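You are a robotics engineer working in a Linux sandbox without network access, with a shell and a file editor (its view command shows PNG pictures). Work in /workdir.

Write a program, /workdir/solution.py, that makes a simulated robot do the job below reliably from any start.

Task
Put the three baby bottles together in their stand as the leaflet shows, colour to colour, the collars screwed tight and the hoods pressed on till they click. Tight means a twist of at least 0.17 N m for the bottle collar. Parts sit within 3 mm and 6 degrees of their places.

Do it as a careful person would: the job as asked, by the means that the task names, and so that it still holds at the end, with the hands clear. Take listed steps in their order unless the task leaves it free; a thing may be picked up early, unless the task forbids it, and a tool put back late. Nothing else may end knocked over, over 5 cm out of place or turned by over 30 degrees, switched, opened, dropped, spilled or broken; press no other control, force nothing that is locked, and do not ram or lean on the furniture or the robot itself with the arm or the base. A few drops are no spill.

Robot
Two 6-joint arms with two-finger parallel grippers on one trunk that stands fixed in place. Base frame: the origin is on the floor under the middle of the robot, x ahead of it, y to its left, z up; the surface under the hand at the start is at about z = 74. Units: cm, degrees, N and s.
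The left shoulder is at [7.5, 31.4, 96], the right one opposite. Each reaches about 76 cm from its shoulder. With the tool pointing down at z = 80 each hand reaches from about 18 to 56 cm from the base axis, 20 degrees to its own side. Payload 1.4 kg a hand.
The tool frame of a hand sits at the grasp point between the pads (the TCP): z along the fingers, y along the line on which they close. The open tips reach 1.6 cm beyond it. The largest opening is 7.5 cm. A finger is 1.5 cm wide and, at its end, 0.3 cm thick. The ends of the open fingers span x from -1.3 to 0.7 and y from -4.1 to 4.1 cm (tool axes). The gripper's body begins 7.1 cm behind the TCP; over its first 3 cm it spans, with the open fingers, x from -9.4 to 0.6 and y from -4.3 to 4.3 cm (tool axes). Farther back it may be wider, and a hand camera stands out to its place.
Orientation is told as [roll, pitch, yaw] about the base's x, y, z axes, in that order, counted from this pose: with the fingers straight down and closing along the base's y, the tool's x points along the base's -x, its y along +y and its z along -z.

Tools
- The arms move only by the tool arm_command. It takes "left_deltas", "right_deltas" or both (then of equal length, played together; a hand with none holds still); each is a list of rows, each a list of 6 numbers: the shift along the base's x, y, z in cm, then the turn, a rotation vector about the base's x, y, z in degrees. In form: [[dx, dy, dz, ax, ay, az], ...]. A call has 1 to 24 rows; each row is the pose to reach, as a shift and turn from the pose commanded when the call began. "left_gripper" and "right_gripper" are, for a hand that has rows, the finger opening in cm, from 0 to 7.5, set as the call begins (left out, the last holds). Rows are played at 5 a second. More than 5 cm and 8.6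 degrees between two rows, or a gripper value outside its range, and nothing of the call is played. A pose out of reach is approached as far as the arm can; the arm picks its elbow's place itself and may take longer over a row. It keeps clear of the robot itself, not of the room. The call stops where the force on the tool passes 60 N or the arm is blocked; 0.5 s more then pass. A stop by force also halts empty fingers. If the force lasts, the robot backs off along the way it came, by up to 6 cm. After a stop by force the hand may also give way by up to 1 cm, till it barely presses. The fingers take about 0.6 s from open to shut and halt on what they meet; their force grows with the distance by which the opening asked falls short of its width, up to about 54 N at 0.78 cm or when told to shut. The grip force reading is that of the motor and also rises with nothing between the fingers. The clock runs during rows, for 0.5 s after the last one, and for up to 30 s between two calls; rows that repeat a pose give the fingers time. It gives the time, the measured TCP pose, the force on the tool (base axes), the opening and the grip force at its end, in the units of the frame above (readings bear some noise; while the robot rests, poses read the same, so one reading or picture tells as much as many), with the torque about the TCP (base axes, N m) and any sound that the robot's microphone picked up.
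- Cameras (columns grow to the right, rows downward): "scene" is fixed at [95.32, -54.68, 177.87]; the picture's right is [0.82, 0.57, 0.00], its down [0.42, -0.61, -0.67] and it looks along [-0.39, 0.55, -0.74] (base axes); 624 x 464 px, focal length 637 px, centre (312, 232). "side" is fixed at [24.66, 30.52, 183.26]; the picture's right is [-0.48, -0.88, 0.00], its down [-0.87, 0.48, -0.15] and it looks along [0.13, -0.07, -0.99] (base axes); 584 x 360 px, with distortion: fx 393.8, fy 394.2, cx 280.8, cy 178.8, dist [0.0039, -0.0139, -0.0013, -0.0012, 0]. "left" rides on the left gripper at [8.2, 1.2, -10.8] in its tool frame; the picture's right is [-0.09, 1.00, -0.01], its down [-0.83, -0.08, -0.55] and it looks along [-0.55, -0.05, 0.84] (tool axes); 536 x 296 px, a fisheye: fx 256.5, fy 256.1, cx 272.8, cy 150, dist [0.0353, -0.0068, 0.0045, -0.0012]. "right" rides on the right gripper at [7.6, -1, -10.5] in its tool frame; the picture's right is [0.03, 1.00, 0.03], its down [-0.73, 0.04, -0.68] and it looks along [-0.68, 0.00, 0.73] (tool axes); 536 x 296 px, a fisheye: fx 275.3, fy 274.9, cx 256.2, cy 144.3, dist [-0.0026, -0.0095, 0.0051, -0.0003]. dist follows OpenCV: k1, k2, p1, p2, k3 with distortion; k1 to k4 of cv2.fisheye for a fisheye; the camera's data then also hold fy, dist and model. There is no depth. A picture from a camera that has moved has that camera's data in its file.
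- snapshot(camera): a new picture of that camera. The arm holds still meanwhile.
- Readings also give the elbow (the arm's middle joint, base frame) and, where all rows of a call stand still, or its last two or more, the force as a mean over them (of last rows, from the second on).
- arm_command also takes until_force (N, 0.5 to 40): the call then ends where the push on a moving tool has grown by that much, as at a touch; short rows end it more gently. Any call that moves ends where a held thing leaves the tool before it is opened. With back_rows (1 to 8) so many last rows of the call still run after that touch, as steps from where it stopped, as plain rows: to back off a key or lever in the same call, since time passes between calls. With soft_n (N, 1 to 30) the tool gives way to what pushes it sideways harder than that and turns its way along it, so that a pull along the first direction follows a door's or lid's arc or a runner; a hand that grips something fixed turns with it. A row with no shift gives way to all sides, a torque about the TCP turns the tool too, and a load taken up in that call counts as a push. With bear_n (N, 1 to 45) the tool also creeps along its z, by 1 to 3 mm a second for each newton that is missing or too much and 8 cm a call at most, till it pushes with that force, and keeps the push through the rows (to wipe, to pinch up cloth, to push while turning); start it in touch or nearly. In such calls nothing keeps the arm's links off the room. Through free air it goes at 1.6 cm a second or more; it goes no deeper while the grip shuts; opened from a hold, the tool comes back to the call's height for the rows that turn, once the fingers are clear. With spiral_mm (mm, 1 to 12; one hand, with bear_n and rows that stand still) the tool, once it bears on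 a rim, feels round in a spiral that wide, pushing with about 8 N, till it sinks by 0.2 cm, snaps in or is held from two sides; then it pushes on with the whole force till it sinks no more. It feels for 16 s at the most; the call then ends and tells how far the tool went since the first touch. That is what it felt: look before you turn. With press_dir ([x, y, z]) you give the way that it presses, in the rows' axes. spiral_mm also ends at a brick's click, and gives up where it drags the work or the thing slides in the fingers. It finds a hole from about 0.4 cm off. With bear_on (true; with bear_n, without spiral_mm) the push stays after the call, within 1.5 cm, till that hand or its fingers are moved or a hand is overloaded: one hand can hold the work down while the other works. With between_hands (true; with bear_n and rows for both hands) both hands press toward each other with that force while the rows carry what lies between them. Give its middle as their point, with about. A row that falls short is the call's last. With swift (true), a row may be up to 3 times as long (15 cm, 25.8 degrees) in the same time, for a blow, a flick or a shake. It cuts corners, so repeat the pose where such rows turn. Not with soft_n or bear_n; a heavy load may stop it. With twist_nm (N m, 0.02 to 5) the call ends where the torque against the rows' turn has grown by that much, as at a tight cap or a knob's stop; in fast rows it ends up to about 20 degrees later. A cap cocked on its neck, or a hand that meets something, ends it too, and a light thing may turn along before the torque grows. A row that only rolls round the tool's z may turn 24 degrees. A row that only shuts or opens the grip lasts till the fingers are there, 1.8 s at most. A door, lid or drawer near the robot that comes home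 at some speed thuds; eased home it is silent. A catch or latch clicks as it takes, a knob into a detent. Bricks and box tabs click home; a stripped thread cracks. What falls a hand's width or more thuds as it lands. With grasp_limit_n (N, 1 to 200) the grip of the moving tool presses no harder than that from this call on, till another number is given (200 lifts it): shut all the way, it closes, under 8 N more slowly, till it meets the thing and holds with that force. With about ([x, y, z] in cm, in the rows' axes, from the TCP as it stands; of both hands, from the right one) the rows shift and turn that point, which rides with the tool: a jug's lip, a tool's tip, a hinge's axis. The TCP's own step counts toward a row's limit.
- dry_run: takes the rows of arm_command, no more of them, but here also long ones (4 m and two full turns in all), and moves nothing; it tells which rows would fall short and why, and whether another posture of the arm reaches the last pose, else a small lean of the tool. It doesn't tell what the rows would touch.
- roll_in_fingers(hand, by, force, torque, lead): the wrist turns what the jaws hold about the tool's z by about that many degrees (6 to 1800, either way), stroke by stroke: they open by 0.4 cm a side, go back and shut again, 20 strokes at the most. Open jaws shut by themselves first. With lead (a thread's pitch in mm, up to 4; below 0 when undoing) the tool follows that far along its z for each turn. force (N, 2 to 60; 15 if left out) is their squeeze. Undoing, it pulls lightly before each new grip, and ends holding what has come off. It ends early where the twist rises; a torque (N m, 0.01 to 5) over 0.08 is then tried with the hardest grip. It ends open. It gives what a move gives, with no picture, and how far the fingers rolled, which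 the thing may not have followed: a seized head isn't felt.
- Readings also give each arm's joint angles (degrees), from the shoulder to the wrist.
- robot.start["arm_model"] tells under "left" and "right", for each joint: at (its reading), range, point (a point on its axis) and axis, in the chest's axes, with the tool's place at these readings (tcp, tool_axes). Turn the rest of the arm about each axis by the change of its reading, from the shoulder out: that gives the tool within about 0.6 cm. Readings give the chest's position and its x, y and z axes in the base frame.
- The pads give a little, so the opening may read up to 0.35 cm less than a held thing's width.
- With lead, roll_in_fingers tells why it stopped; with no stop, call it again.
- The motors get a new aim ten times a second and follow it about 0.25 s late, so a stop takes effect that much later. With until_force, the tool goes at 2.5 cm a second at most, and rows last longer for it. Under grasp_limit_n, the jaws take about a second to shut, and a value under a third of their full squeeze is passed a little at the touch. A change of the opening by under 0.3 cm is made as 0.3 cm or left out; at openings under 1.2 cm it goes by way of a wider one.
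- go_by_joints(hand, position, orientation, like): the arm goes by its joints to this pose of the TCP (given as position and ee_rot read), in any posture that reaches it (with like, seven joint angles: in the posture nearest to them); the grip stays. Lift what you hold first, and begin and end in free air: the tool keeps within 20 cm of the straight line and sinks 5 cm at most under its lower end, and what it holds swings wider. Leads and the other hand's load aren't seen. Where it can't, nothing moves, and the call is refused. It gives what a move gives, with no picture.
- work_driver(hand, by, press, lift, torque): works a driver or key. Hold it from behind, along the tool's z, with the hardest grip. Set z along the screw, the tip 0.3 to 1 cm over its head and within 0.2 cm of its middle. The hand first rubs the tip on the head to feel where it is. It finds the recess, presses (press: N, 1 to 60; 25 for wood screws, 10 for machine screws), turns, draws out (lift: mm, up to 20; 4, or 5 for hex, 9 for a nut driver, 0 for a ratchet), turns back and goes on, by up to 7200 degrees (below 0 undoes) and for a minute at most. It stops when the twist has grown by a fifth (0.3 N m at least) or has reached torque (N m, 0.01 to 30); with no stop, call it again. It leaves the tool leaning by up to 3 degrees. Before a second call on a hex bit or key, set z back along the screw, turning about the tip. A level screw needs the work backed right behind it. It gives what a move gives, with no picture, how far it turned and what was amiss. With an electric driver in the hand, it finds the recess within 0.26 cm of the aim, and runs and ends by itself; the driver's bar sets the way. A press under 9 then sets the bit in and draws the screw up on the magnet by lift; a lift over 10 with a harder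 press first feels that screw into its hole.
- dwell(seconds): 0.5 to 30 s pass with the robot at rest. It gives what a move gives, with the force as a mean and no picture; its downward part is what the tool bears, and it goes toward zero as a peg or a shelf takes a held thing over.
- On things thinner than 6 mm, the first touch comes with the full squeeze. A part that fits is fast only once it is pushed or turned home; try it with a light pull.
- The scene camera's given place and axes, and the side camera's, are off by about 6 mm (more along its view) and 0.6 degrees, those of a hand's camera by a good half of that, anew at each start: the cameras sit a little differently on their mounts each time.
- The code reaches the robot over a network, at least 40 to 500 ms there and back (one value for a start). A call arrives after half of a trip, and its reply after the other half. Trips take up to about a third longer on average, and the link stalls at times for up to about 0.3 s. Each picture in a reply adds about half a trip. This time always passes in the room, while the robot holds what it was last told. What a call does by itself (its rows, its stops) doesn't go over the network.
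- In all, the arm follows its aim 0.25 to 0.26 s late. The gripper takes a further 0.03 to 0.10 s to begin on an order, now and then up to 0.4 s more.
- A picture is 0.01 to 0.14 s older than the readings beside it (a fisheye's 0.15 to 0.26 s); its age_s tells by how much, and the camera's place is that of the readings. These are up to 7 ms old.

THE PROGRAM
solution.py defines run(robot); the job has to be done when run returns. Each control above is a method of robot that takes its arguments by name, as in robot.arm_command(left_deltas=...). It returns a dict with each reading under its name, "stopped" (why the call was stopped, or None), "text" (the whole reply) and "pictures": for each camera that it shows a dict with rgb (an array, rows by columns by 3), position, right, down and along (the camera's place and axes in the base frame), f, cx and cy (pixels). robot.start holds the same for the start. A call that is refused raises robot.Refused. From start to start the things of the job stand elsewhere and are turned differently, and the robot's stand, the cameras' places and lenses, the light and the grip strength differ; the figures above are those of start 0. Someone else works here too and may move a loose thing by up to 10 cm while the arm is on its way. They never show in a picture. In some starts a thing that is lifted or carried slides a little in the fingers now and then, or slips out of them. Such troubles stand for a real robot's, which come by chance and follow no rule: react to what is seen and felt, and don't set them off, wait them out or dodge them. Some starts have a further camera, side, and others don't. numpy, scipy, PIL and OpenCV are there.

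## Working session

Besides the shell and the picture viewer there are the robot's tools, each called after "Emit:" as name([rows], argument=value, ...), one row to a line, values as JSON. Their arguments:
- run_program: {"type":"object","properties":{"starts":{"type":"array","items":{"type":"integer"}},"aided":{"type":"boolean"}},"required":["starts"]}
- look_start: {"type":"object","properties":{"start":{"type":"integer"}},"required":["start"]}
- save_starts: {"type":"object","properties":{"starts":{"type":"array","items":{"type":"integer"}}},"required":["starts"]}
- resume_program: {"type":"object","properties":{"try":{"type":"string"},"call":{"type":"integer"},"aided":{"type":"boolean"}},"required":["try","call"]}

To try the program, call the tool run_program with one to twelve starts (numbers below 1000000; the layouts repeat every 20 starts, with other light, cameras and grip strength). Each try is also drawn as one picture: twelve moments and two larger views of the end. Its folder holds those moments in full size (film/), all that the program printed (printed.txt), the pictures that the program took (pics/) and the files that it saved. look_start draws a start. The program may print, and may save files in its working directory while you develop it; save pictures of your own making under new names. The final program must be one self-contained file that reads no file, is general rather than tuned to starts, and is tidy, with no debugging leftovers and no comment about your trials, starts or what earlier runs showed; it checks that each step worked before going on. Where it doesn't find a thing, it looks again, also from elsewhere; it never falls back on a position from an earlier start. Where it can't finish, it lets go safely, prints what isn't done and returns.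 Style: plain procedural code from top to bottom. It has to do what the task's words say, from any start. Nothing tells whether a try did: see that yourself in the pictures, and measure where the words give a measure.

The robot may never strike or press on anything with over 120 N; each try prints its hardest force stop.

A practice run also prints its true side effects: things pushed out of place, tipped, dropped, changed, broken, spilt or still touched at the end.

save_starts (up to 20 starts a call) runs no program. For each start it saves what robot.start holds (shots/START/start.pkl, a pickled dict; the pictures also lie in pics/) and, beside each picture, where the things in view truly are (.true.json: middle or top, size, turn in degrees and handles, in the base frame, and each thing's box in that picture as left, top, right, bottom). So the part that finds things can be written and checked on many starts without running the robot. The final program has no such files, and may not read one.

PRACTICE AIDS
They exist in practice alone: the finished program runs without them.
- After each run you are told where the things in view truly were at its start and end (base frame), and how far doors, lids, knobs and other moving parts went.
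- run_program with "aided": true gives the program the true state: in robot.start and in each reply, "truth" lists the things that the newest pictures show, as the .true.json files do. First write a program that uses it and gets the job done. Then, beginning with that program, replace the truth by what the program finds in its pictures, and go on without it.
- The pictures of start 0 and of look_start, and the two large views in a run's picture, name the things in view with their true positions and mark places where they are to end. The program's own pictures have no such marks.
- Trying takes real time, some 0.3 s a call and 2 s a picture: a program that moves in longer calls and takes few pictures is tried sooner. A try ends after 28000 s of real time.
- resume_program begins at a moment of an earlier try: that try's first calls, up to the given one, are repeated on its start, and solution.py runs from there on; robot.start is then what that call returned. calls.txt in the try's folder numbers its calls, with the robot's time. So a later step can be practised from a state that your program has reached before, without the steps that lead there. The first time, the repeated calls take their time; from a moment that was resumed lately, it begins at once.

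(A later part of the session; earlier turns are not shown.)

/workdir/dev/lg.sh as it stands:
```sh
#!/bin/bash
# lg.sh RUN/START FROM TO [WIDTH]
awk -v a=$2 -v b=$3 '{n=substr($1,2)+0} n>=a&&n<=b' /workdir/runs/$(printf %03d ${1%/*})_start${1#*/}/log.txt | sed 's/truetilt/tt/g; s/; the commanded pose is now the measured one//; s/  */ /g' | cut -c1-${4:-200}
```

```bash
cd /workdir && bash dev/lg.sh 30/47 215 450 210
```

```text
[215 269] look l pven:91
[217 271] settle 0.15 2 [-0.18 0.08 0.33] [-0.08 -0.04 0.04]
[219 274] look l pven:100 | pven at [50.48 53.29 10.2 ] tilt 0.1 err [-1.23 0.19 0.1 ] tt 0 inhand [0.32 0. 2.05] 22.2
[219 274] -> pven at [50.48 53.29 10.2 ] tilt 0.1 err [-1.23 0.19 0.1 ] tt 0 inhand [0.32 0. 2.05] 22.2 left tcp [50.06 53.07 12.22] F [0.9, 0.4, 0.8] M [-0.05, 0.04, 0.0] w 1.70 g 6.0
[221 277] look l pven:82 | pven at [50.51 53.33 20.23] tilt 1.1 err [-1.22 0.16 -0.07] tt 1 inhand [0.33 0. 2.03] 21.4
[221 277] refit True 0.82->0.82 [0. 0. 0.] 0.0 pven at [50.51 53.33 20.23] tilt 1.1 err [-1.22 0.16 -0.07] tt 1 inhand [0.33 0. 2.03] 21.4
[221 277] -> pven at [50.51 53.33 20.23] tilt 1.1 err [-1.22 0.16 -0.07] tt 1 inhand [0.33 0. 2.03] 21.4
[221 277] lower pven pink 
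[223 282] look l gcol:98 pcol:97 ghoo:100 yhoo:100 phoo:89 pbot:97 gven:87 yven:85 pven:87 | pven at [44.97 10.66 22.08] tilt 1.0 err [-1.3 0.05 0.08] tt 2 inhand [0.33 0.01 2.01] 21.1
[225 284] settle 0.25 2 [-0.46 -0.44 -0.52] [-0.16 0.1 -0.1 ]
[227 286] look l gcol:100 pcol:97 ghoo:100 yhoo:100 pbot:92 yven:98 pven:95 | pven at [45.47 11.21 14.46] tilt 0.9 err [-1.28 0.09 0.06] tt 0 inhand [0.34 0.01 2.01] 21.0
[228 287] settle 0.08 1 [-0.06 0.17 0.48] [-0.03 0.06 0.14]
[229 287] look l gcol:100 pcol:97 ghoo:100 yhoo:100 pbot:91 yven:99 pven:94 | pven at [45.54 11.16 14.09] tilt 0.9 err [-1.31 0.03 -0.01] tt 0 inhand [0.35 0.01 2. ] 21.1
[230 288] settle 0.08 1 [0.02 0.12 0.11] [-0.03 0.04 0.14]
[231 288] look l gcol:100 pcol:94 ghoo:100 yhoo:100 pbot:93 yven:97 pven:92 | pven at [45.52 11.11 14.15] tilt 1.1 err [-1.23 0.07 0.05] tt 0 inhand [0.35 0.01 1.99] 21.0
[233 290] settle 0.11 2 [0.13 0.03 0.95] [-0.07 0.12 -0.02]
[234 290] look l gcol:100 pcol:99 ghoo:100 yhoo:100 ybot:95 pbot:93 yven:98 pven:98 | pven at [45.28 11.18 13.14] tilt 0.6 err [-1.25 0.06 0.04] tt 1 inhand [0.35 0. 1.99] 21.2
[234 290] -> pven at [45.28 11.18 13.14] tilt 0.6 err [-1.25 0.06 0.04] tt 1 inhand [0.35 0. 1.99] 21.2 seat [45.39 11.09 13. ] left tcp [44.94 11.34 15.12] F [0.5, 0.4, 1.6] M [0.02, 0.04, 0.03] w 1.70 g 5.8 |
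[235 292] check_seated pven pink 
[237 294] look l gcol:100 pcol:97 ghoo:100 yhoo:100 phoo:100 ttea:88 gven:78 yven:92 pven:88
[237 294] -> pven at [45.31 10.98 13. ] tilt 0.0 err [-1.29 -0.12 -0.1 ] tt 0
[237 294] fit_part teat green real 516 cpu 69
[237 294] pick left ttea -1.16 0.17 
[239 297] look l ycol:99 yhoo:100 ttea:86 ttea:95
[239 297] take_hold left ttea -1.16 0.17 
[241 299] look l ycol:100 yhoo:100 ttea:91
[243 302] look l ycol:X31 yhoo:69 ttea:99 | ttea at [25.06 6.22 0.07] tilt 0.2 err [-1.13 0.02 0.07] tt 0 inhand [-0.15 0.01 2.18] 9.7
[243 302] -> ttea at [25.06 6.22 0.07] tilt 0.2 err [-1.13 0.02 0.07] tt 0 inhand [-0.15 0.01 2.18] 9.7 left tcp [24.85 6.69 2.2 ] F [1.0, -1.4, 0.2] M [0.04, -0.02, -0.03] w 2.40 g 4.1
[245 304] look l ycol:100 ghoo:100 yhoo:100 ttea:97 | ttea at [24.85 6.42 4.38] tilt 0.2 err [-1.24 0.12 -0.02] tt 0 inhand [-0.14 0.01 2.18] 9.5
[245 304] -> ttea at [24.85 6.42 4.38] tilt 0.2 err [-1.24 0.12 -0.02] tt 0 inhand [-0.14 0.01 2.18] 9.5
[245 304] lower ttea green 
[247 308] look l ghoo:100 yhoo:97 phoo:96 ttea:97 gbot:87 ybot:88 pbot:95 gven:92 yven:86 pven:85 | ttea at [49.04 27.55 16.22] tilt 0.5 err [-1.27 0.05 0.12] tt 0 inhand [-0.13 0.01 2.17] 9.5
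[248 309] settle 0.25 1 [ 0.08 -0.21 0.05] [-0.03 -0.16 0.05]
[250 310] look l ghoo:100 yhoo:100 phoo:98 ttea:91 gbot:88 ybot:90 pbot:96 yven:90 pven:86 tsta:99 | ttea at [48.85 27.65 14.61] tilt 0.4 err [-1.27 0.05 0.11] tt 0 inhand [-0.13 0.01 2.15] 9.2
[252 312] settle 0.08 2 [-0.22 -0.11 -0.04] [ 0.01 -0.02 -0.12]
[253 312] look l ghoo:100 yhoo:100 phoo:97 ttea:92 gbot:83 ybot:91 pbot:96 yven:85 pven:85 tsta:99 | ttea at [49.08 27.75 14.53] tilt 1.1 err [-1.26 0.15 0.13] tt 0 inhand [-0.13 0.01 2.14] 9.0
[257 317] settle 0.11 3 [ 0.03 -0.01 0.58] [-0.2 -0.01 -0.51]
[257 317] -> ttea at [48.75 27.75 13.36] tilt 0.5 err [-1.23 0.05 0.06] tt 1 inhand [-0.13 0.01 2.14] 9.0 seat [48.95 27.76 13.17] left tcp [48.3 27.77 15.45] F [-1.2, -0.6, 0.4] M [0.02, -0.01, -0.02] w 2.40 g
[258 319] check_seated ttea green 
[260 320] look l pcol:94 ghoo:100 yhoo:98 phoo:100 ttea:89 gbot:89 ybot:84 pbot:91 yven:82 pven:86
[260 320] -> ttea at [49.01 27.54 13.17] tilt 0.0 err [-0.99 -0.16 -0.03] tt 0
[260 320] fit_part teat yellow real 542 cpu 70
[260 320] pick left ttea -1.11 0.17 
[262 325] look l pcol:100 ghoo:84 ttea:86 ttea:82
[263 326] settle 0.35 1 [-0.5 -0.13 0.03] [-0.21 0.04 0.01]
[263 326] take_hold left ttea -1.11 0.17 
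[265 328] look l pcol:100 ghoo:100 ttea:86 ttea:94
[266 329] settle 0.15 1 [ 0.1 -0.05 0.16] [ 0.02 -0.06 0.1 ]
[268 332] look l pcol:93 ghoo:100 ttea:89 ttea:84 | ttea at [25.43 -9.4 -0.05] tilt 0.9 err [-1.27 -0.12 -0.05] tt 0 inhand [-0.01 0.02 2.41] 10.9
[268 332] -> ttea at [25.43 -9.4 -0.05] tilt 0.9 err [-1.27 -0.12 -0.05] tt 0 inhand [-0.01 0.02 2.41] 10.9 left tcp [25.23 -9.01 2.32] F [0.0, 1.4, 0.3] M [-0.02, -0.01, 0.0] w 2.35 g 3.0
[270 334] look l pcol:100 ghoo:93 ttea:94 ttea:81 | ttea at [25.36 -9.18 3.78] tilt 1.4 err [-1.33 -0.13 -0.12] tt 1 inhand [0.05 0.02 2.42] 11.0
[270 334] -> ttea at [25.36 -9.18 3.78] tilt 1.4 err [-1.33 -0.13 -0.12] tt 1 inhand [0.05 0.02 2.42] 11.0
[270 334] lower ttea yellow 
[272 338] look l gcol:100 pcol:97 ghoo:100 yhoo:100 phoo:100 ttea:92 ttea:93 gbot:93 ybot:79 pbot:93 pven:83 | ttea at [47.09 19.64 15.89] tilt 0.5 err [-1.2 -0.07 -0.01] tt 0 inhand [0.08 0.01 2.39] 10.9
[274 341] settle 0.25 2 [-0.13 0.44 -0.28] [-0.02 0.01 0.05]
[276 342] look l gcol:100 pcol:95 ghoo:100 yhoo:100 phoo:95 ttea:97 ttea:90 gbot:93 ybot:83 pbot:97 pven:89 tsta:94 | ttea at [47.03 19.15 14.52] tilt 0.3 err [-1.18 0.05 -0.08] tt 1 inhand [0.1 0.01 2.36] 10.6
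[278 344] settle 0.08 2 [-0.31 -0.04 -0.13] [-0.03 -0.01 0. ]
[279 344] look l gcol:100 pcol:97 ghoo:100 yhoo:100 phoo:94 ttea:96 ttea:93 gbot:94 ybot:84 pbot:93 pven:88 tsta:94 | ttea at [47.29 19.2 14.69] tilt 1.2 err [-1.25 0.01 -0.01] tt 2 inhand [0.12 0.01 2.34] 10.6
[282 348] settle 0.11 2 [-0.04 0. 0.69] [-0.25 0.07 -0.41]
[282 348] -> ttea at [46.99 19.28 13.46] tilt 0.4 err [-1.19 -0.02 -0.04] tt 0 inhand [0.12 0.01 2.34] 10.6 seat [47.24 19.21 13.17] left tcp [46.7 19.36 15.78] F [-3.2, 0.5, 0.8] M [-0.02, -0.01, 0.0] w 2.35 g
[283 349] check_seated ttea yellow 
[285 351] look l gcol:98 pcol:97 ghoo:100 yhoo:100 phoo:100 ttea:90 ttea:88 gbot:96 ybot:86 pbot:94 pven:87
[285 351] -> ttea at [47.1 19.22 13.17] tilt 0.0 err [-1.2 -0.08 -0.03] tt 0
[285 351] fit_part teat pink real 572 cpu 72
[285 351] pick left ttea -1.17 0.17 
[287 355] look l gcol:100 pcol:98 ttea:86
[287 355] take_hold left ttea -1.17 0.17 
[289 357] look l pcol:99 ttea:86
[290 358] settle 0.15 1 [-0.25 0.08 -0.02] [-0.05 -0.06 0.04]
[292 361] look l gcol:100 pcol:98 ttea:90 | ttea at [ 25.1 -14.86 -0.12] tilt 0.7 err [-1.31 -0.09 -0.12] tt 0 inhand [0.27 0.01 2.43] 11.0
[292 361] -> ttea at [ 25.1 -14.86 -0.12] tilt 0.7 err [-1.31 -0.09 -0.12] tt 0 inhand [0.27 0.01 2.43] 11.0 left tcp [ 25. -14.71 2.32] F [-0.1, 0.4, 0.2] M [0.01, 0.03, -0.02] w 2.38 g 3.9
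[294 363] look l gcol:100 pcol:99 ttea:98 | ttea at [ 25.06 -14.69 3.85] tilt 1.4 err [-1.33 -0.14 -0.15] tt 1 inhand [0.34 0.01 2.44] 11.3
[294 363] -> ttea at [ 25.06 -14.69 3.85] tilt 1.4 err [-1.33 -0.14 -0.15] tt 1 inhand [0.34 0.01 2.44] 11.3
[294 363] lower ttea pink 
[296 367] look l gcol:98 pcol:91 ghoo:100 yhoo:100 ttea:81 ttea:99 ybot:92 pbot:83 | ttea at [45.16 11.22 15.92] tilt 0.9 err [-1.22 -0. -0.08] tt 0 inhand [0.38 0.01 2.41] 11.3
[298 369] settle 0.25 2 [-0.15 0.2 -0.25] [ 0. 0.08 -0.26]
[300 370] look l gcol:100 pcol:96 ghoo:100 yhoo:100 ttea:80 ttea:98 ybot:93 pbot:91 | ttea at [45.18 11.13 14.47] tilt 0.1 err [-1.23 0.03 -0.03] tt 1 inhand [0.4 0.01 2.38] 11.4
[306 376] settle 0.08 6 [-0.25 0.15 -0.17] [-0.03 0.03 -0.21]
[307 376] look l gcol:98 pcol:96 ghoo:100 yhoo:100 ttea:76 ttea:98 ybot:91 pbot:91 | ttea at [45.39 11.02 14.46] tilt 0.9 err [-1.24 0.04 -0.04] tt 2 inhand [0.41 0.01 2.35] 11.2
[310 379] settle 0.11 2 [ 0.07 -0.01 0.58] [-0.22 0.12 -0.35]
[310 379] -> ttea at [45.11 11.15 13.52] tilt 0.3 err [-1.28 0.05 -0.08] tt 0 inhand [0.41 0.01 2.35] 11.2 seat [45.33 11.03 13.17] left tcp [45.07 11.16 15.91] F [-7.4, 3.6, -1.9] M [-0.04, -0.06, -0.05] w 2.3
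[311 381] check_seated ttea pink 
[313 383] look l gcol:98 pcol:97 ghoo:100 yhoo:100 phoo:98 ttea:94 ttea:88 ttea:85 pbot:91
[313 383] -> ttea at [45.18 10.91 13.17] tilt 0.0 err [-1.42 -0.19 -0.03] tt 0
[313 383] fit_part collar green real 603 cpu 73
[313 383] pick left gcol -1.01 0.59 
[315 386] look l gcol:99
[315 386] take_hold left gcol -1.01 0.59 
[317 388] look l gcol:92 pcol:98
[320 391] settle 0.15 3 [-0.12 0.03 0.22] [0. 0.01 0.01]
[322 393] look l gcol:99 pcol:95 | gcol at [ 37.97 -21.15 0.05] tilt 0.2 err [-1.53 0.05 -0. ] tt 0 inhand [0.7 0.01 1.93] 33.6
[322 393] -> gcol at [ 37.97 -21.15 0.05] tilt 0.2 err [-1.53 0.05 -0. ] tt 0 inhand [0.7 0.01 1.93] 33.6 left tcp [ 37.69 -20.74 2.04] F [-2.6, 4.7, 0.7] M [-0.06, 0.01, 0.02] w 4.46 g 55.1
[324 395] look l gcol:100 | gcol at [ 37.76 -20.79 2.7 ] tilt 0.7 err [-1.53 -0. 0.05] tt 1 inhand [0.72 0.01 1.91] 33.6
[324 395] -> gcol at [ 37.76 -20.79 2.7 ] tilt 0.7 err [-1.53 -0. 0.05] tt 1 inhand [0.72 0.01 1.91] 33.6
[324 395] lower gcol green 
[326 401] look l gcol:85 phoo:97 ttea:99 ttea:94 ttea:93 pbot:98 | gcol at [48.97 27.49 17.87] tilt 0.5 err [-1.43 -0.02 0.02] tt 1 inhand [0.73 0.01 1.89] 33.6
[326 401] refit True 0.85->0.85 [0. 0. 0.] 0.0 gcol at [48.97 27.49 17.87] tilt 0.5 err [-1.43 -0.02 0.02] tt 1 inhand [0.73 0.01 1.89] 33.6
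[327 402] settle 0.25 1 [ 0.17 -0.17 -0.15] [ 0.04 -0.08 -0.28]
[329 404] look l gcol:94 phoo:96 ttea:92 ttea:83 ttea:90 gbot:89 ybot:92 pbot:97 | gcol at [48.73 27.62 13.93] tilt 0.6 err [-1.38 0.02 0.08] tt 1 inhand [0.74 0.01 1.88] 33.9
[330 405] settle 0.08 1 [-0.22 -0.06 0.24] [-0.06 -0.06 -0.02]
[331 405] look l gcol:95 phoo:100 ttea:80 ttea:87 ttea:94 gbot:86 ybot:93 pbot:97 | gcol at [48.88 27.56 13.67] tilt 1.0 err [-1.33 -0.04 0.02] tt 1 inhand [0.74 0.01 1.88] 34.0
[335 409] settle 0.08 4 [-0.07 -0.14 -0.03] [-0.01 0.04 0.01]
[336 409] look l gcol:95 phoo:100 ttea:86 ttea:82 ttea:90 gbot:88 ybot:92 pbot:97 | gcol at [48.96 27.78 13.68] tilt 1.1 err [-1.36 0.09 0.03] tt 1 inhand [0.75 0.01 1.88] 34.0
[343 415] settle 0.11 7 [0.14 0.09 0.76] [0.31 0.06 0.41]
[344 416] -> gcol at [49.46 27.77 13.24] tilt 2.1 err [-1.38 0.07 -0.01] tt 2 inhand [0.75 0.01 1.88] 34.0 seat [48.82 27.69 11.62] left tcp [48.96 27.77 15.19] F [-0.5, -0.1, 6.4] M [0.07, 0.2, 0.04] w 4.46 g 
[347 422] TROUBLE the green collar does not go down
[347 422] NOTE Trying again: the green collar does not go down.
[348 422] look l gcol:95 ycol:95 pcol:75 ghoo:100 phoo:96 ttea:88 ttea:X31 ttea:74 ybot:61 pbot:95 | gcol at [48.78 27.62 17.46] tilt 0.6 err [-1.33 0.22 0.01] tt 1 inhand [0.74 0.01 1.84] 33.7
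[348 422] fit_part collar green real 670 cpu 74
[348 422] lower gcol green 
[350 425] look l gcol:90 phoo:97 ttea:96 ttea:95 ttea:93 pbot:97 | gcol at [48.98 27.52 18.29] tilt 0.4 err [-1.32 0.02 0.14] tt 0 inhand [0.74 0.01 1.83] 33.7
[351 426] settle 0.25 1 [0.21 0.07 0.27] [-0.01 -0.01 0.04]
[353 428] look l gcol:96 phoo:97 ttea:86 ttea:86 ttea:92 gbot:85 ybot:93 pbot:97 | gcol at [48.64 27.38 13.88] tilt 0.7 err [-1.38 0.08 0.03] tt 1 inhand [0.75 0.01 1.83] 33.8
[356 431] settle 0.08 3 [-0.3 -0.07 0.18] [-0.06 -0.06 -0.06]
[357 431] look l gcol:95 phoo:100 ttea:66 ttea:76 ttea:69 gbot:84 ybot:89 pbot:96 | gcol at [48.88 27.38 13.7 ] tilt 0.9 err [-1.33 0.08 0.15] tt 1 inhand [0.75 0.01 1.84] 34.0
[369 442] settle 0.11 12 [ 0.09 -0.07 0.78] [ 0.36 -0.06 0.53]
[370 443] -> gcol at [49.33 27.35 13.25] tilt 1.8 err [-1.41 0.05 -0. ] tt 2 inhand [0.75 0.01 1.84] 34.0 seat [48.8 27.46 11.62] left tcp [48.86 27.37 15.18] F [1.7, -0.4, 5.0] M [0.03, 0.2, -0.02] w 4.46 g 54
[373 448] TROUBLE the green collar does not go down
[373 448] NOTE Trying again: the green collar does not go down.
[374 448] look l gcol:95 ycol:95 pcol:89 ghoo:100 phoo:96 ttea:88 ttea:69 ttea:90 ybot:82 pbot:95 | gcol at [48.49 27.24 17.43] tilt 0.8 err [-1.3 0.14 0.08] tt 1 inhand [0.75 0. 1.84] 34.0
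[374 448] fit_part collar green real 733 cpu 75
[374 448] lower gcol green 
[376 450] look l gcol:98 ycol:95 pcol:85 ghoo:98 yhoo:96 phoo:94 ttea:92 ttea:88 ttea:79 ybot:85 pbot:98 | gcol at [49.03 27.41 17.62] tilt 0.6 err [-1.26 0.11 0.07] tt 1 inhand [0.75 0. 1.83] 34.1
[377 451] settle 0.25 1 [ 0.07 0.12 -0.4 ] [ 0.02 0.1 -0.03]
[379 453] look l gcol:93 ycol:96 pcol:83 ghoo:100 yhoo:100 ttea:94 ttea:73 ttea:81 gbot:93 ybot:88 pbot:97 | gcol at [48.86 27.41 14.03] tilt 0.7 err [-1.35 0.11 0.08] tt 1 inhand [0.76 0. 1.84] 34.1
[382 456] settle 0.08 3 [-0.25 0.1 0.33] [0.02 0.02 0.05]
[383 456] look l gcol:90 ycol:98 pcol:76 ghoo:100 ttea:90 ttea:89 ttea:84 gbot:96 ybot:89 pbot:96 | gcol at [49.14 27.31 13.7 ] tilt 1.3 err [-1.29 0.12 0.05] tt 1 inhand [0.75 0. 1.84] 34.1
[395 467] settle 0.11 12 [0.18 0.01 0.78] [ 0.29 -0.08 0.47]
[396 468] -> gcol at [49.39 27.24 13.14] tilt 1.8 err [-1.34 0.14 -0.01] tt 1 inhand [0.75 0. 1.84] 34.1 seat [48.84 27.38 11.62] left tcp [48.99 27.46 15.08] F [-6.6, -0.6, 3.5] M [0.04, 0.02, 0.13] w 4.46 g 5
[399 473] TROUBLE the green collar does not go down
[399 473] NOTE Trying again: the green collar does not go down.
[400 473] look l gcol:95 ycol:100 pcol:83 ghoo:100 phoo:100 ttea:86 ttea:76 ttea:91 ybot:81 pbot:94 | gcol at [48.98 27.07 17.44] tilt 0.4 err [-1.33 0.17 -0.01] tt 1 inhand [0.76 0. 1.83] 34.4
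[400 473] fit_part collar green real 801 cpu 75
[400 473] lower gcol green 
[402 476] look l gcol:89 phoo:96 ttea:93 ttea:84 ttea:88 | gcol at [49.07 27.59 18.29] tilt 0.2 err [-1.33 0.09 0.04] tt 0 inhand [0.76 0.01 1.83] 34.6
[403 477] settle 0.25 1 [0.27 0.3 0.27] [-0.08 0.19 -0.17]
[405 479] look l gcol:96 phoo:95 ttea:82 ttea:79 ttea:91 gbot:88 | gcol at [48.8 27.37 14.1 ] tilt 0.5 err [-1.31 -0.03 0.05] tt 0 inhand [0.76 0.01 1.82] 34.8
[409 483] settle 0.08 4 [-0.07 0.08 0.41] [-0.1 0.09 -0.09]
[410 483] look l gcol:95 phoo:93 ttea:74 ttea:95 gbot:89 ybot:93 | gcol at [48.73 27.36 13.58] tilt 0.8 err [-1.38 0.05 0.13] tt 1 inhand [0.76 0.01 1.83] 34.9
[413 486] settle 0.08 3 [-0.15 0.06 -0.11] [ 0.07 0.03 -0. ]
[414 486] look l gcol:97 phoo:92 ttea:84 ttea:90 ttea:93 gbot:85 | gcol at [48.98 27.36 13.68] tilt 1.3 err [-1.35 0.06 0.13] tt 1 inhand [0.76 0.01 1.83] 34.9
[427 498] settle 0.11 13 [0.23 0.06 0.76] [0.32 0.05 0.4 ]
[428 499] -> gcol at [49.23 27.33 13.22] tilt 1.8 err [-1.4 0.03 -0.04] tt 2 inhand [0.76 0.01 1.83] 34.9 seat [48.89 27.33 11.62] left tcp [48.76 27.24 15.14] F [-1.0, -0.1, 5.0] M [0.06, 0.14, 0.1] w 4.46 g 5
[431 505] TROUBLE the green collar does not go down
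[431 505] NOTE Trying again: the green collar does not go down.
[432 505] look l gcol:84 ycol:100 pcol:75 ghoo:100 phoo:96 ttea:56 ttea:82 ttea:71 ybot:79 pbot:94 | gcol at [48.59 27.2 17.75] tilt 1.5 err [-1.29 -0.02 0.2 ] tt 2 inhand [0.76 0.01 1.85] 35.4
[432 505] refit True 0.84->0.84 [0. 0. 0.] 0.0 gcol at [48.59 27.2 17.75] tilt 1.5 err [-1.29 -0.02 0.2 ] tt 2 inhand [0.76 0.01 1.85] 35.4
[432 505] fit_part collar green real 871 cpu 76
[432 505] lower gcol green 
[433 505] !! arm_command ['heard: thud']
[434 510] look l gcol:92 ttea:?52 | gcol at [49.15 27.79 18.22] tilt 0.5 err [-1.34 -0.11 0.07] tt 1 inhand [0.77 0.01 1.85] 35.6
[436 512] look l gcol:99 ttea:79 ttea:82 gbot:95 | gcol at [49.34 27.86 14.22] tilt 0.9 err [-1.28 -0.04 0.06] tt 1 inhand [0.77 0.01 1.86] 35.8
[440 516] settle 0.08 4 [-0.08 0.26 0.52] [-0.05 -0.03 -0.18]
[441 516] look l gcol:92 ttea:77 gbot:94 | gcol at [49.34 27.52 13.45] tilt 0.8 err [-1.27 -0.08 0.1 ] tt 1 inhand [0.77 0.01 1.86] 36.0
[443 518] settle 0.08 2 [-0.07 -0.1 -0.25] [-0.04 -0.01 -0.07]
[444 518] look l gcol:99 ttea:83 gbot:96 | gcol at [49.4 27.63 13.67] tilt 1.0 err [-1.31 -0.06 0.12] tt 1 inhand [0.77 0.01 1.87] 36.0
[450 524] settle 0.11 6 [0.15 0.03 0.75] [0.01 0.08 0.22]
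```

```bash
cd /workdir && cat dev/rel.py dev/ins.py dev/ov.py dev/calls.py
```

```text
import sys; sys.path.insert(0,'/workdir/dev')
from replay import *
# rel.py RUN FROM TO X Y NAME...: true centre (mm from X,Y; z over table) and tilt of the named things near X Y, when changed
T=tape(sys.argv[1]); z0=[t for t in T[0][2]['truth'] if t['name']=='bottle stand'][0]['foot_top_z'][0]; at=np.array(sys.argv[4:6],float); last={}
for name,k,r,n in T:
    if r and r.get('truth') and int(sys.argv[2])<=n<=int(sys.argv[3]):
        o=[]
        for nm in sys.argv[6:]:
            L=sorted([t for t in r['truth'] if t['name'].endswith(nm) and np.linalg.norm(t['centre'][:2]-at)<4],key=lambda t:np.linalg.norm(t['centre'][:2]-at))
            if L:
                t=L[0]; v='%s(%.0f,%.0f,%.1f/%d)'%(nm[:2],*(10*(t['centre'][:2]-at)),t['centre'][2]-z0,t['tilt'])
                if v!=last.get(nm): o.append(v); last[nm]=v
        if 'left_gripper' in k: o.append('w%.2f'%r['left_gripper_width'])
        if o: print(n,*o,end='; ')
print()
import sys,re; sys.path.insert(0,'/workdir/dev')
from replay import *
# ins.py RUN kind: per insertion, true height over seat and sideways offset from the part below at each call of the last approach
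N={'col':('bottle collar','latex teat',12.67),'tea':('latex teat','vent tube',15.07),'hoo':('bottle hood','bottle collar',15.37),'bot':('vented baby bottle',None,6.88)}[sys.argv[2]]
for d in sorted(glob.glob(W+'runs/%03d_*'%int(sys.argv[1]))):
    L=open(d+'/log.txt').read().split('\n'); T={t[3]:t for t in tape(os.path.basename(d)) if t[2]}; z0=[t for t in T[0][2]['truth'] if t['name']=='bottle stand'][0]['foot_top_z'][0]; print(d[-2:],end=': ')
    for l in L:
        m=re.match(r'\[(\d+) \d+\] +-> .%s .* seat \[(.*?)\]'%sys.argv[2],l)
        if m and float(l.split(' w ')[1].split()[0])<5:
            n=int(m[1]); seat=np.array(m[2].split(),float); o=[]
            if any(re.match(r'\[%d \d+\] +tighten'%n,x) for x in L): continue
            for k in (n-1,n,n+1,n+4):
                g=lambda nm:min([np.array(t['centre']) for t in T[k][2]['truth'] if t['name']==nm] or [np.zeros(3)],key=lambda c:np.linalg.norm(c[:2]-seat[:2]))
                a,b=g(N[0]),g(N[1]); o.append('%.1f(%.0f,%.0f)'%(a[2]-z0-N[2],*(10*(a-b)[:2])))
            print(' '.join(o),end=' | ')
    print()
import sys; sys.path.insert(0,'/workdir/dev')
from replay import *
# ov.py [-c] RUN:N ... : overlays of those looks with the present sources -> tmp/m.jpg  (-c: crop about the fingers, larger)
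ims=[]; crop='-c' in sys.argv
for a in sys.argv[1:]:
    if a=='-c': continue
    run,n=a.split(':'); n=int(n); s=at(run,n); h=[t for t in tape(run) if t[3]==n][0][1]['camera']
    sc=4 if crop else 1.5; shot=s.look(h)
    im=s.overlay(shot,sc=sc,write=False)
    if crop:
        pl,ax=s.camera_pose(shot,h); u,v=(s.project(shot,(np.array([0,0,2.])-pl)@ax)*sc).astype(int); im=im[max(0,v-200):v+200,u-190:u+190].copy()
    cv2.putText(im,a,(3,14),0,.5,(0,0,255),1); ims.append(im)
mont(ims,'/workdir/tmp/m.jpg',4 if crop else 2)
import sys; sys.path.insert(0,'/workdir/dev')
from replay import *
np.set_printoptions(precision=2,suppress=True,linewidth=200)
for name,k,r,n in tape(sys.argv[1]):
    if int(sys.argv[2])<=n<=int(sys.argv[3]):
        if name=='snapshot' or not r: print(n,name,k); continue
        h=sys.argv[4] if len(sys.argv)>4 else 'right' if 'right_deltas' in k or k.get('hand')=='right' else 'left'
        print(n,'%.1f'%r['t'],name[:3],h[0],' '.join('%s=%s'%(a[:8],'%dx%s'%(len(v),np.array(v[-1])) if 'deltas' in a else v) for a,v in k.items() if a not in('position','orientation','like','hand')),'| p',r[h+'_position'],'F',r[h+'_force'],'M',r[h+'_moment'],'w',r[h+'_gripper_width'],'g',r[h+'_grip_force'],r.get('heard') or '',(r['stopped'] or '')[:60])
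```

```bash
cd /workdir && export OMP_NUM_THREADS=1; python3 dev/rel.py 30/47 326 455 50.2 27.6 collar teat bottle; echo; python3 dev/ins.py 30 col
```

```text
326 co(2,-1,18.9/1) te(-2,1,15.1/0) bo(0,1,6.9/0); 327 co(0,-1,18.7/1); 328 co(-1,0,14.9/1); 330 co(0,0,14.7/1); 332 co(1,2,14.7/1); 335 co(1,1,14.7/1); 337 co(1,1,14.5/1) te(-3,1,15.1/1); 338 te(-2,1,15.1/1); 339 co(2,1,14.3/1) te(-2,1,14.9/1) bo(0,1,6.8/0); 340 te(-1,1,15.0/1); 341 co(2,1,14.4/1); 342 co(3,1,14.4/1) bo(0,1,6.9/0); 343 te(0,1,15.0/1) bo(1,1,6.9/0); 344 co(6,1,14.3/2) te(3,1,14.9/0) bo(1,0,6.8/0); 345 co(-2,-2,13.9/1) te(-2,-3,15.0/0) bo(0,-2,6.9/0); 346 co(1,-2,14.0/1) te(1,-3,15.2/1) bo(1,-2,7.0/1); 347 co(-1,-2,18.5/1) te(-2,-2,15.1/0) bo(0,-2,6.9/0); 349 co(1,-1,19.2/0); 351 co(-1,-2,19.0/0); 352 co(-2,-3,14.9/1); 354 co(-1,-3,14.8/1); 355 co(-1,-3,14.5/1); 356 co(0,-3,14.6/1); 358 co(1,-3,14.5/1); 359 co(1,-3,14.4/1) te(-2,-2,15.0/1); 361 te(-2,-2,15.0/0); 362 co(2,-3,14.4/1) te(-2,-2,15.0/1); 363 te(-1,-2,15.0/1); 366 co(3,-3,14.4/1); 370 co(5,-3,14.3/2) te(0,-2,14.9/2) bo(0,-2,6.8/0); 371 co(-3,-4,14.2/1) te(-4,-1,14.8/1) bo(0,-1,6.8/1); 372 co(-2,-5,14.3/0) te(-3,-3,15.0/0) bo(0,-2,6.9/0); 373 co(-4,-5,18.4/1) te(-3,-3,15.1/0); 375 co(1,-3,18.6/1); 377 co(1,-3,18.9/0); 378 co(0,-3,15.0/1); 380 co(3,-3,14.9/1); 381 co(2,-3,14.7/1); 382 co(2,-4,14.7/1); 384 co(2,-4,14.5/1); 386 co(2,-4,14.4/1) te(-3,-3,15.0/1); 387 te(-2,-3,15.0/1); 388 co(3,-5,14.4/1); 392 te(-1,-3,15.0/1); 395 te(-1,-3,15.1/1); 396 co(5,-5,14.2/1) te(0,-3,14.8/1) bo(0,-2,6.8/0); 397 co(0,-7,14.4/1) te(-5,-4,15.0/2) bo(-1,-2,6.9/2); 398 co(3,-7,14.5/1) te(-2,-4,15.1/1) bo(0,-2,6.9/0); 399 co(1,-7,18.5/1) te(-1,-3,15.1/0) bo(1,-2,6.9/0); 401 co(2,-1,19.3/0); 403 co(-2,-2,18.7/1); 404 co(-1,-2,15.1/0); 406 co(-1,-3,14.6/1);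 407 co(-2,-3,14.5/1); 409 co(-1,-3,14.5/1); 413 co(1,-3,14.6/1); 415 co(1,-3,14.5/1); 416 co(1,-3,14.4/1) te(-1,-3,15.0/1); 419 co(2,-3,14.4/1); 427 te(0,-3,15.0/1); 428 co(4,-3,14.3/2) te(1,-3,14.9/1) bo(1,-2,6.8/0); 429 co(-2,-4,14.2/2) te(-4,-1,14.9/1) bo(0,-1,6.9/1); 430 co(-1,-4,14.3/2) te(-3,-2,15.0/2) bo(0,-2,6.9/1); 431 co(-3,-4,18.6/2) te(-6,-2,19.3/1) bo(1,-2,6.9/0); 432 te(-5,-2,19.3/1); 433 co(3,3,19.2/1); 435 co(4,3,15.2/1); 437 co(4,1,14.7/0); 438 co(5,0,14.4/1); 439 co(4,0,14.4/1); 442 co(5,1,14.5/1); 443 co(5,1,14.6/1); 445 co(4,1,14.3/0); 446 co(3,1,14.2/0); 447 co(4,1,14.2/0); 451 co(5,1,14.1/1) bo(1,-2,6.8/0); 452 co(-4,0,13.2/1) bo(-3,-1,7.0/1); 454 co(-2,-2,13.1/0) bo(-2,-2,6.9/0) w6.17; 

40: 1.6(0,0) 0.5(-1,-2) 0.4(-2,0) 0.4(-1,1) | 0.0(1,0) 0.0(0,0) 3.6(0,0) 12.1(-107,-77) | 12.0(-106,-79) 12.0(-106,-79) 4.3(0,0) 4.3(0,0) | 1.5(1,1) 0.6(-1,1) 0.4(0,0) 0.4(0,1) | 0.0(0,0) 0.0(0,0) 3.7(-1,0) 0.0(0,0) | 0.0(0,0) 0.0(0,0) 4.1(0,0) 4.1(0,0) | 1.6(2,0) 1.5(2,-1) 0.4(-1,1) 0.4(-1,0) | 0.0(0,0) 0.0(0,0) 3.7(-1,0) 0.0(0,-1) | 0.0(0,-1) 0.0(0,-1) 4.2(0,0) 4.2(0,0) | 
41: 1.4(-1,-1) 1.4(-1,-1) 0.5(0,0) 0.4(0,0) | 0.1(0,0) 0.1(0,0) 3.4(0,0) 9.2(-135,28) | 9.1(-132,24) 9.1(-132,24) 4.0(0,0) 2.6(0,0) | 1.3(-1,0) 0.7(-1,0) 0.5(1,0) 0.4(0,0) | 0.1(0,0) 0.1(0,1) 3.6(0,0) 0.0(0,0) | 0.0(0,0) 0.0(0,0) 3.9(-1,0) 2.9(0,0) | 1.2(0,-1) 0.6(0,-1) 0.4(0,-1) 0.4(1,0) | 0.1(0,-1) 0.1(-1,0) 3.6(-1,0) 0.0(0,0) | 0.0(0,0) 0.0(0,0) 4.1(0,0) 3.0(0,0) | 
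42: 1.1(0,0) 0.4(0,0) 0.4(0,1) 0.4(0,0) | 0.0(0,1) 0.0(0,1) 3.7(-1,0) 12.0(-126,52) | 11.9(-125,51) 11.9(-125,51) 3.8(-1,0) 2.7(-1,0) | 1.3(0,0) 1.3(-2,0) 0.4(0,-1) 0.4(0,0) | 0.0(0,0) 0.0(0,0) 3.7(0,0) -0.1(9,169) | -0.1(9,169) -0.1(9,169) 3.9(0,1) 2.7(-1,0) | 1.8(2,-1) 0.8(0,0) 0.4(-1,0) 0.4(0,0) | 0.0(0,0) 0.0(0,0) 3.5(0,0) -0.1(-1,0) | -0.1(-1,0) -0.1(-1,0) 4.5(0,0) 4.3(0,0) | 
43: 1.3(-1,0) 0.5(0,0) 0.4(0,0) 0.4(0,0) | 0.0(-1,-1) 0.0(-1,-1) 3.7(-1,-1) 12.0(-96,16) | 11.9(-93,15) 11.9(-93,15) 4.1(0,0) 3.0(1,-1) | 1.7(5,-2) 1.9(3,-3) 1.6(1,-4) 6.1(-1,-3) | 1.7(3,-2) 1.9(2,-1) 1.6(2,-4) 6.0(1,-4) | 1.7(4,1) 1.7(5,1) 1.6(2,-4) 6.0(0,-4) | 1.7(4,-3) 1.9(3,-2) 1.6(2,-4) 6.0(0,-4) | 1.7(3,-3) 1.6(2,-2) 1.7(2,-2) 6.4(1,2) | 1.7(5,-1) 1.8(4,-1) 1.6(1,-6) 0.0(16,87) | 
44: 1.7(4,1) 1.6(4,1) 1.8(5,-3) 6.0(3,-2) | 1.7(3,0) 1.7(5,1) 1.7(4,-4) 5.6(3,-3) | 1.7(4,0) 1.7(5,0) 1.6(5,-2) 5.9(4,-3) | 1.4(0,0) 0.9(0,0) 0.4(1,0) 0.4(1,0) | 0.0(0,0) 0.0(0,0) 3.7(0,0) 12.0(-148,-71) | 11.7(-144,-72) 11.7(-144,-72) 3.7(0,0) 4.0(0,1) | 1.5(1,0) 1.4(1,0) 0.5(1,0) 0.4(1,1) | 0.0(1,1) 0.0(1,1) 3.7(1,1) 0.0(0,0) | 0.0(0,0) 0.0(0,0) 4.1(0,0) 3.0(1,1) | 1.7(2,0) 1.5(2,-1) 0.5(-1,-1) 0.4(-1,-1) | 0.0(1,0) 0.0(1,0) 3.7(0,0) 0.0(0,-1) | 0.0(0,-1) 0.0(0,-1) 4.0(0,0) 2.7(0,0) | 
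45: 1.0(1,0) 0.5(-1,0) 0.4(-1,-1) 0.4(-1,0) | 0.0(0,0) 0.0(0,0) 3.8(-1,0) 8.9(-105,92) | 8.8(-104,93) 8.8(-104,93) 3.9(-1,0) 2.7(-1,0) | 1.6(4,-2) 1.4(4,-3) 0.6(-1,0) 0.4(-1,0) | 0.0(-1,0) 0.0(-1,0) 3.6(-1,0) 0.0(28,169) | 0.0(28,169) 0.0(28,169) 4.2(0,-1) 2.6(0,-1) | 2.0(1,-1) 1.2(2,-2) 0.6(0,1) 0.4(0,2) | 0.0(0,-1) 0.0(0,-1) 3.7(-1,0) 0.0(0,-1) | 0.0(0,-1) 0.0(0,-1) 4.1(0,0) 3.8(0,-1) | 
46: 1.5(0,-1) 1.3(0,0) 1.3(-1,0) 5.5(1,1) | 1.1(0,0) 0.4(1,1) 0.4(1,1) 0.4(0,0) | 0.0(1,0) 0.0(0,0) 3.5(0,0) 11.9(-133,8) | 11.9(-130,6) 11.9(-130,6) 4.3(0,0) 3.6(-1,1) | 1.3(-1,0) 1.3(-1,0) 0.3(0,-1) 0.4(0,0) | -0.1(0,0) 0.0(0,0) 3.6(-1,0) -0.1(0,-1) | -0.1(0,-1) -0.1(0,-1) 4.3(0,0) 2.8(0,-1) | 1.5(-1,-1) 0.6(0,-1) 0.3(0,-1) 0.3(0,0) | 0.0(0,-1) 0.0(0,-1) 3.8(0,-1) -0.1(0,0) | -0.1(0,0) -0.1(0,0) 4.2(0,0) 3.1(0,0) | 
47: 1.7(3,0) 1.6(3,0) 1.2(0,1) 5.8(1,0) | 1.7(4,-1) 1.6(5,-1) 1.5(1,-3) 5.7(-1,-2) | 1.7(4,-2) 1.5(5,-2) 1.7(5,-3) 5.8(2,-4) | 1.7(2,0) 1.6(3,0) 1.5(2,-3) 5.9(2,-2) | 1.5(71,-22) 1.4(72,-22) 0.5(63,-23) 0.4(65,-25) | 0.1(64,-26) 0.1(64,-26) 3.6(62,-26) 12.0(-72,-79) | 11.8(-69,-82) 11.8(-69,-82) 4.0(67,-25) 2.9(65,-25) | 1.4(0,0) 1.3(-2,1) 0.5(0,-1) 0.4(0,0) | 0.0(0,1) 0.1(0,0) 3.5(0,0) 0.0(34,165) | 0.0(34,165) 0.0(34,165) 4.2(0,0) 2.8(0,0) | 1.4(0,0) 1.0(0,-1) 0.4(-1,0) 0.4(0,0) | 0.0(0,0) 0.0(-1,0) 3.5(-1,-1) 0.0(1,-1) | 0.0(1,-1) 0.0(1,-1) 3.4(-1,0) 3.8(0,-1) | 
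48: 1.2(1,0) 0.6(1,1) 0.4(1,0) 0.4(1,1) | 0.0(0,0) 0.0(0,0) 3.3(0,0) 12.1(-163,-2) | 12.0(-162,-3) 12.0(-162,-3) 4.2(-1,0) 2.4(-1,0) | 1.6(0,0) 0.5(0,0) 0.4(0,-1) 0.4(0,0) | 0.0(0,0) 0.0(0,0) 3.4(0,0) 0.0(10,169) | 0.0(10,169) 0.0(10,169) 4.2(1,0) 2.5(1,0) | 1.4(1,0) 0.4(0,1) 0.4(1,1) 0.4(0,1) | 0.0(0,0) 0.0(0,0) 3.4(0,1) 0.0(0,0) | 0.0(0,0) 0.0(0,0) 4.2(0,0) 4.2(0,0) | 
49: 1.1(0,0) 0.7(1,-1) 0.4(-1,0) 0.4(0,1) | 0.0(1,-1) 0.0(1,-1) 3.5(0,0) 12.1(-148,69) | 12.0(-145,67) 12.0(-145,67) 3.9(0,0) 2.4(0,1) | 1.3(0,0) 0.7(1,0) 0.4(0,1) 0.4(1,1) | 0.0(0,0) 0.0(0,0) 3.4(0,0) 0.0(75,152) | 0.0(75,152) 0.0(75,152) 4.0(-1,0) 2.7(0,0) | 1.3(0,1) 1.3(-2,0) 0.4(0,-2) 0.4(0,0) | 0.0(0,0) 0.0(0,0) 3.4(0,0) 0.0(0,0) | 0.0(0,0) 0.0(0,0) 3.3(-1,0) 4.2(0,0) | 
```

```bash
cd /workdir && export OMP_NUM_THREADS=1; python3 dev/calls.py 30/47 336 347; bash dev/lg.sh 30/43 484 545 190
```

```text
336 snapshot {'camera': 'left'}
337 410.0 arm l left_del=2x[-0.13  0.08 -0.9   0.25  1.22  0.17] | p [49.76, 27.8, 89.74] F [-3.0, -0.7, 2.0] M [0.03, 0.08, 0.0] w 4.46 g 54.7  
338 411.0 arm l left_del=1x[-0.08  0.   -0.44  0.02  0.61  0.  ] | p [49.76, 27.87, 89.68] F [-7.0, -1.4, 2.5] M [0.09, 0.1, 0.03] w 4.46 g 55.2  
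339 411.8 arm l left_del=1x[-0.06  0.   -0.3   0.01  0.42  0.  ] | p [49.86, 27.86, 89.48] F [-2.6, 0.6, 4.8] M [0.05, 0.21, 0.01] w 4.46 g 54.9  
340 412.7 arm l left_del=1x[ 0.1  -0.    0.1  -0.01 -0.35 -0.  ] | p [49.9, 27.82, 89.53] F [-3.2, 0.7, 5.5] M [-0.03, 0.28, -0.03] w 4.46 g 54.3  
341 413.6 arm l left_del=1x[ 0.02 -0.    0.02 -0.   -0.05 -0.  ] | p [49.93, 27.81, 89.54] F [-3.5, -0.3, 3.0] M [0.01, 0.2, 0.01] w 4.46 g 55.0  
342 414.5 arm l left_del=1x[-0.01  0.   -0.04  0.01  0.05  0.  ] | p [49.95, 27.81, 89.56] F [-2.4, -0.3, 4.8] M [0.05, 0.12, 0.0] w 4.46 g 54.5  
343 415.4 arm l left_del=1x[ 0.03 -0.    0.04 -0.   -0.11  0.  ] | p [49.97, 27.84, 89.58] F [-2.2, -0.9, 1.5] M [0.04, 0.04, 0.03] w 4.46 g 54.6  
344 416.4 arm l left_del=2x[-0.25 -0.24 -0.62  0.33 -0.04  0.28] | p [50.26, 27.75, 89.51] F [-0.5, -0.1, 6.4] M [0.07, 0.2, 0.04] w 4.46 g 54.6  
345 418.9 arm l left_del=9x[ -2.57   0.9   -1.52   0.53   5.96 -41.04] | p [49.54, 28.15, 88.95] F [-1.4, -1.6, 6.7] M [0.01, -0.07, 0.12] w 4.46 g 54.7  
346 420.6 arm l left_del=5x[ 2.61 -0.33  2.67 -0.47 -7.92 -0.38] | p [49.92, 28.03, 89.3] F [4.7, 0.6, 2.1] M [0.01, 0.06, -0.04] w 4.46 g 54.7  
347 422.1 arm l left_del=4x[ 0.43 -0.12  5.91 -0.12 -1.58 -0.35] | p [49.73, 27.96, 93.79] F [-1.2, -1.1, -1.9] M [0.0, -0.07, 0.0] w 4.46 g 54.6  
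[484 627] settle 0.35 1 [-0.15 -0.39 0.77] [-0.27 -0.1 -0.18]
[484 627] take_hold left ycol -0.91 0.59 
[486 628] look l ycol:84 ghoo:90
[489 631] settle 0.15 3 [-0.15 0.12 0.27] [-0.08 0.01 -0.1 ]
[491 634] look l ycol:95 ghoo:91 | ycol at [ 44.61 -19.68 0.06] tilt 1.3 err [ 0.2 -0.06 0.01] tt 0 inhand [ 0.57 -0. 1.8 ] 32.9
[491 634] -> ycol at [ 44.61 -19.68 0.06] tilt 1.3 err [ 0.2 -0.06 0.01] tt 0 inhand [ 0.57 -0. 1.8 ] 32.9 left tcp [ 44.29 -19.25 1.87] F [3.8, -4.4, -0.4] M [0.08, 0.07, 0.0] w 4.37 g 52.3
[493 635] look l ycol:95 ghoo:93 phoo:100 | ycol at [ 44.37 -19.33 2.26] tilt 0.5 err [ 0.28 -0.14 0.01] tt 1 inhand [ 0.53 -0. 1.84] 33.1
[493 635] -> ycol at [ 44.37 -19.33 2.26] tilt 0.5 err [ 0.28 -0.14 0.01] tt 1 inhand [ 0.53 -0. 1.84] 33.1
[493 635] lower ycol yellow 
[495 640] look l gcol:89 ycol:96 pcol:96 ghoo:100 yhoo:100 phoo:83 ttea:82 ttea:86 ttea:85 | ycol at [41.86 20.3 18.28] tilt 0.3 err [ 0.66 -0.2 0.13] tt 1 inhand [0.55 0. 1.8 ] 33.2
[497 642] look l gcol:X22 ycol:90 pcol:89 ghoo:90 yhoo:91 ttea:82 ttea:?51 ttea:?42 ybot:74 pbot:64 | ycol at [41.81 20.17 14.15] tilt 1.1 err [ 0.59 -0.22 0.2 ] tt 0 inhand [0.57 0.01 1.78]
[498 643] settle 0.08 1 [-0.36 0.11 0.39] [ 0.04 -0.01 0.08]
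[499 643] look l gcol:91 ycol:97 pcol:93 ghoo:100 yhoo:100 ttea:89 ttea:97 ybot:72 pbot:79 | ycol at [42.18 20.08 13.77] tilt 1.5 err [ 0.55 -0.21 0.12] tt 0 inhand [0.58 0.01 1.76] 32.9
[506 650] settle 0.11 7 [ 0.16 -0.03 0.85] [ 0.22 -0.1 0.41]
[507 651] -> ycol at [43.16 19.81 13.63] tilt 3.2 err [ 0.5 -0.08 0.08] tt 2 inhand [0.58 0.01 1.76] 32.9 seat [42.02 20.11 11.62] left tcp [42.6 19.95 15.4 ] F [-1.2, -1.0, 8.9] M [0.09, 0.
[510 656] TROUBLE the yellow collar does not go down
[510 656] NOTE Trying again: the yellow collar does not go down.
[511 656] look l ycol:96 pcol:89 yhoo:100 ttea:83 ttea:73 pbot:76 | ycol at [41.57 20.11 17.79] tilt 1.3 err [ 0.68 -0.11 0.04] tt 2 inhand [0.59 0.01 1.75] 33.2
[511 656] fit_part collar yellow real 1010 cpu 65
[511 656] lower ycol yellow 
[513 659] look l gcol:90 ycol:95 pcol:99 ghoo:100 yhoo:100 phoo:82 ttea:77 ttea:86 ttea:81 | ycol at [41.69 20.17 18.18] tilt 0.4 err [ 0.5 -0.22 0.13] tt 1 inhand [0.6 0.01 1.74] 33.3
[515 661] look l gcol:88 ycol:95 pcol:97 ghoo:100 yhoo:98 ttea:79 ttea:79 ttea:96 ybot:76 pbot:82 | ycol at [41.87 20.14 13.95] tilt 1.0 err [ 0.46 -0.15 0.1 ] tt 0 inhand [0.6 0.02 1.73] 33
[516 662] settle 0.08 1 [-0.1 -0.03 0.2 ] [-0.02 -0.02 0.01]
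[517 662] look l gcol:91 ycol:97 pcol:96 ghoo:100 yhoo:100 ttea:74 ttea:84 ttea:93 ybot:67 pbot:77 | ycol at [41.96 20.16 13.76] tilt 1.5 err [ 0.54 -0.13 0.11] tt 0 inhand [0.6 0.02 1.72] 3
[522 666] settle 0.11 5 [ 0.16 -0.06 0.84] [ 0.38 -0.16 0.46]
[523 668] -> ycol at [42.83 19.93 13.59] tilt 2.9 err [ 0.48 -0.15 0.04] tt 2 inhand [0.6 0.02 1.72] 33.0 seat [41.81 20.22 11.62] left tcp [42.32 20.06 15.34] F [-0.6, 0.2, 7.5] M [0.07, 0.
[526 673] TROUBLE the yellow collar does not go down
[526 673] NOTE Trying again: the yellow collar does not go down.
[527 673] look l ycol:93 pcol:92 yhoo:100 ttea:73 ttea:?54 pbot:68 | ycol at [41.56 20.1 17.81] tilt 0.6 err [ 0.67 -0. 0.16] tt 2 inhand [0.61 0.02 1.71] 33.3
[527 673] fit_part collar yellow real 1066 cpu 66
[527 673] lower ycol yellow 
[529 677] look l gcol:95 ycol:92 yhoo:100 phoo:100 ttea:84 ttea:93 ttea:87 | ycol at [41.91 20.16 18.16] tilt 0.3 err [ 0.61 -0.33 0.31] tt 1 inhand [0.62 0.02 1.7 ] 33.4
[531 679] look l gcol:89 ycol:96 phoo:93 ttea:?54 ttea:90 ttea:90 gbot:84 ybot:78 | ycol at [41.91 20.23 14.04] tilt 1.1 err [ 0.49 -0.27 0.09] tt 1 inhand [0.62 0.02 1.7 ] 33.3
[534 682] settle 0.08 3 [-0.13 0.01 0.29] [-0.03 -0.03 0.18]
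[535 682] look l gcol:91 ycol:95 phoo:96 ttea:?51 ttea:94 ttea:91 gbot:81 ybot:78 | ycol at [42. 20.17 13.92] tilt 1.3 err [ 0.48 -0.32 0.07] tt 1 inhand [0.62 0.02 1.69] 33.2
[539 686] settle 0.11 4 [ 0.14 -0.11 1. ] [ 0.19 -0.09 0.44]
[540 687] -> ycol at [42.57 20.04 13.39] tilt 2.1 err [ 0.43 -0.34 0.04] tt 1 inhand [0.62 0.02 1.69] 33.2 seat [41.72 20.25 11.62] left tcp [42.12 19.94 15.13] F [0.8, -1.7, 8.4] M [0.06, 0
[543 693] TROUBLE the yellow collar does not go down
[543 693] NOTE Trying again: the yellow collar does not go down.
[544 693] look l ycol:95 pcol:83 yhoo:100 ttea:79 ttea:89 pbot:75 | ycol at [41.58 20. 17.77] tilt 0.2 err [ 0.68 -0. 0.12] tt 1 inhand [0.62 0.02 1.69] 33.3
[544 693] fit_part collar yellow real 1120 cpu 66
[544 693] lower ycol yellow 
```

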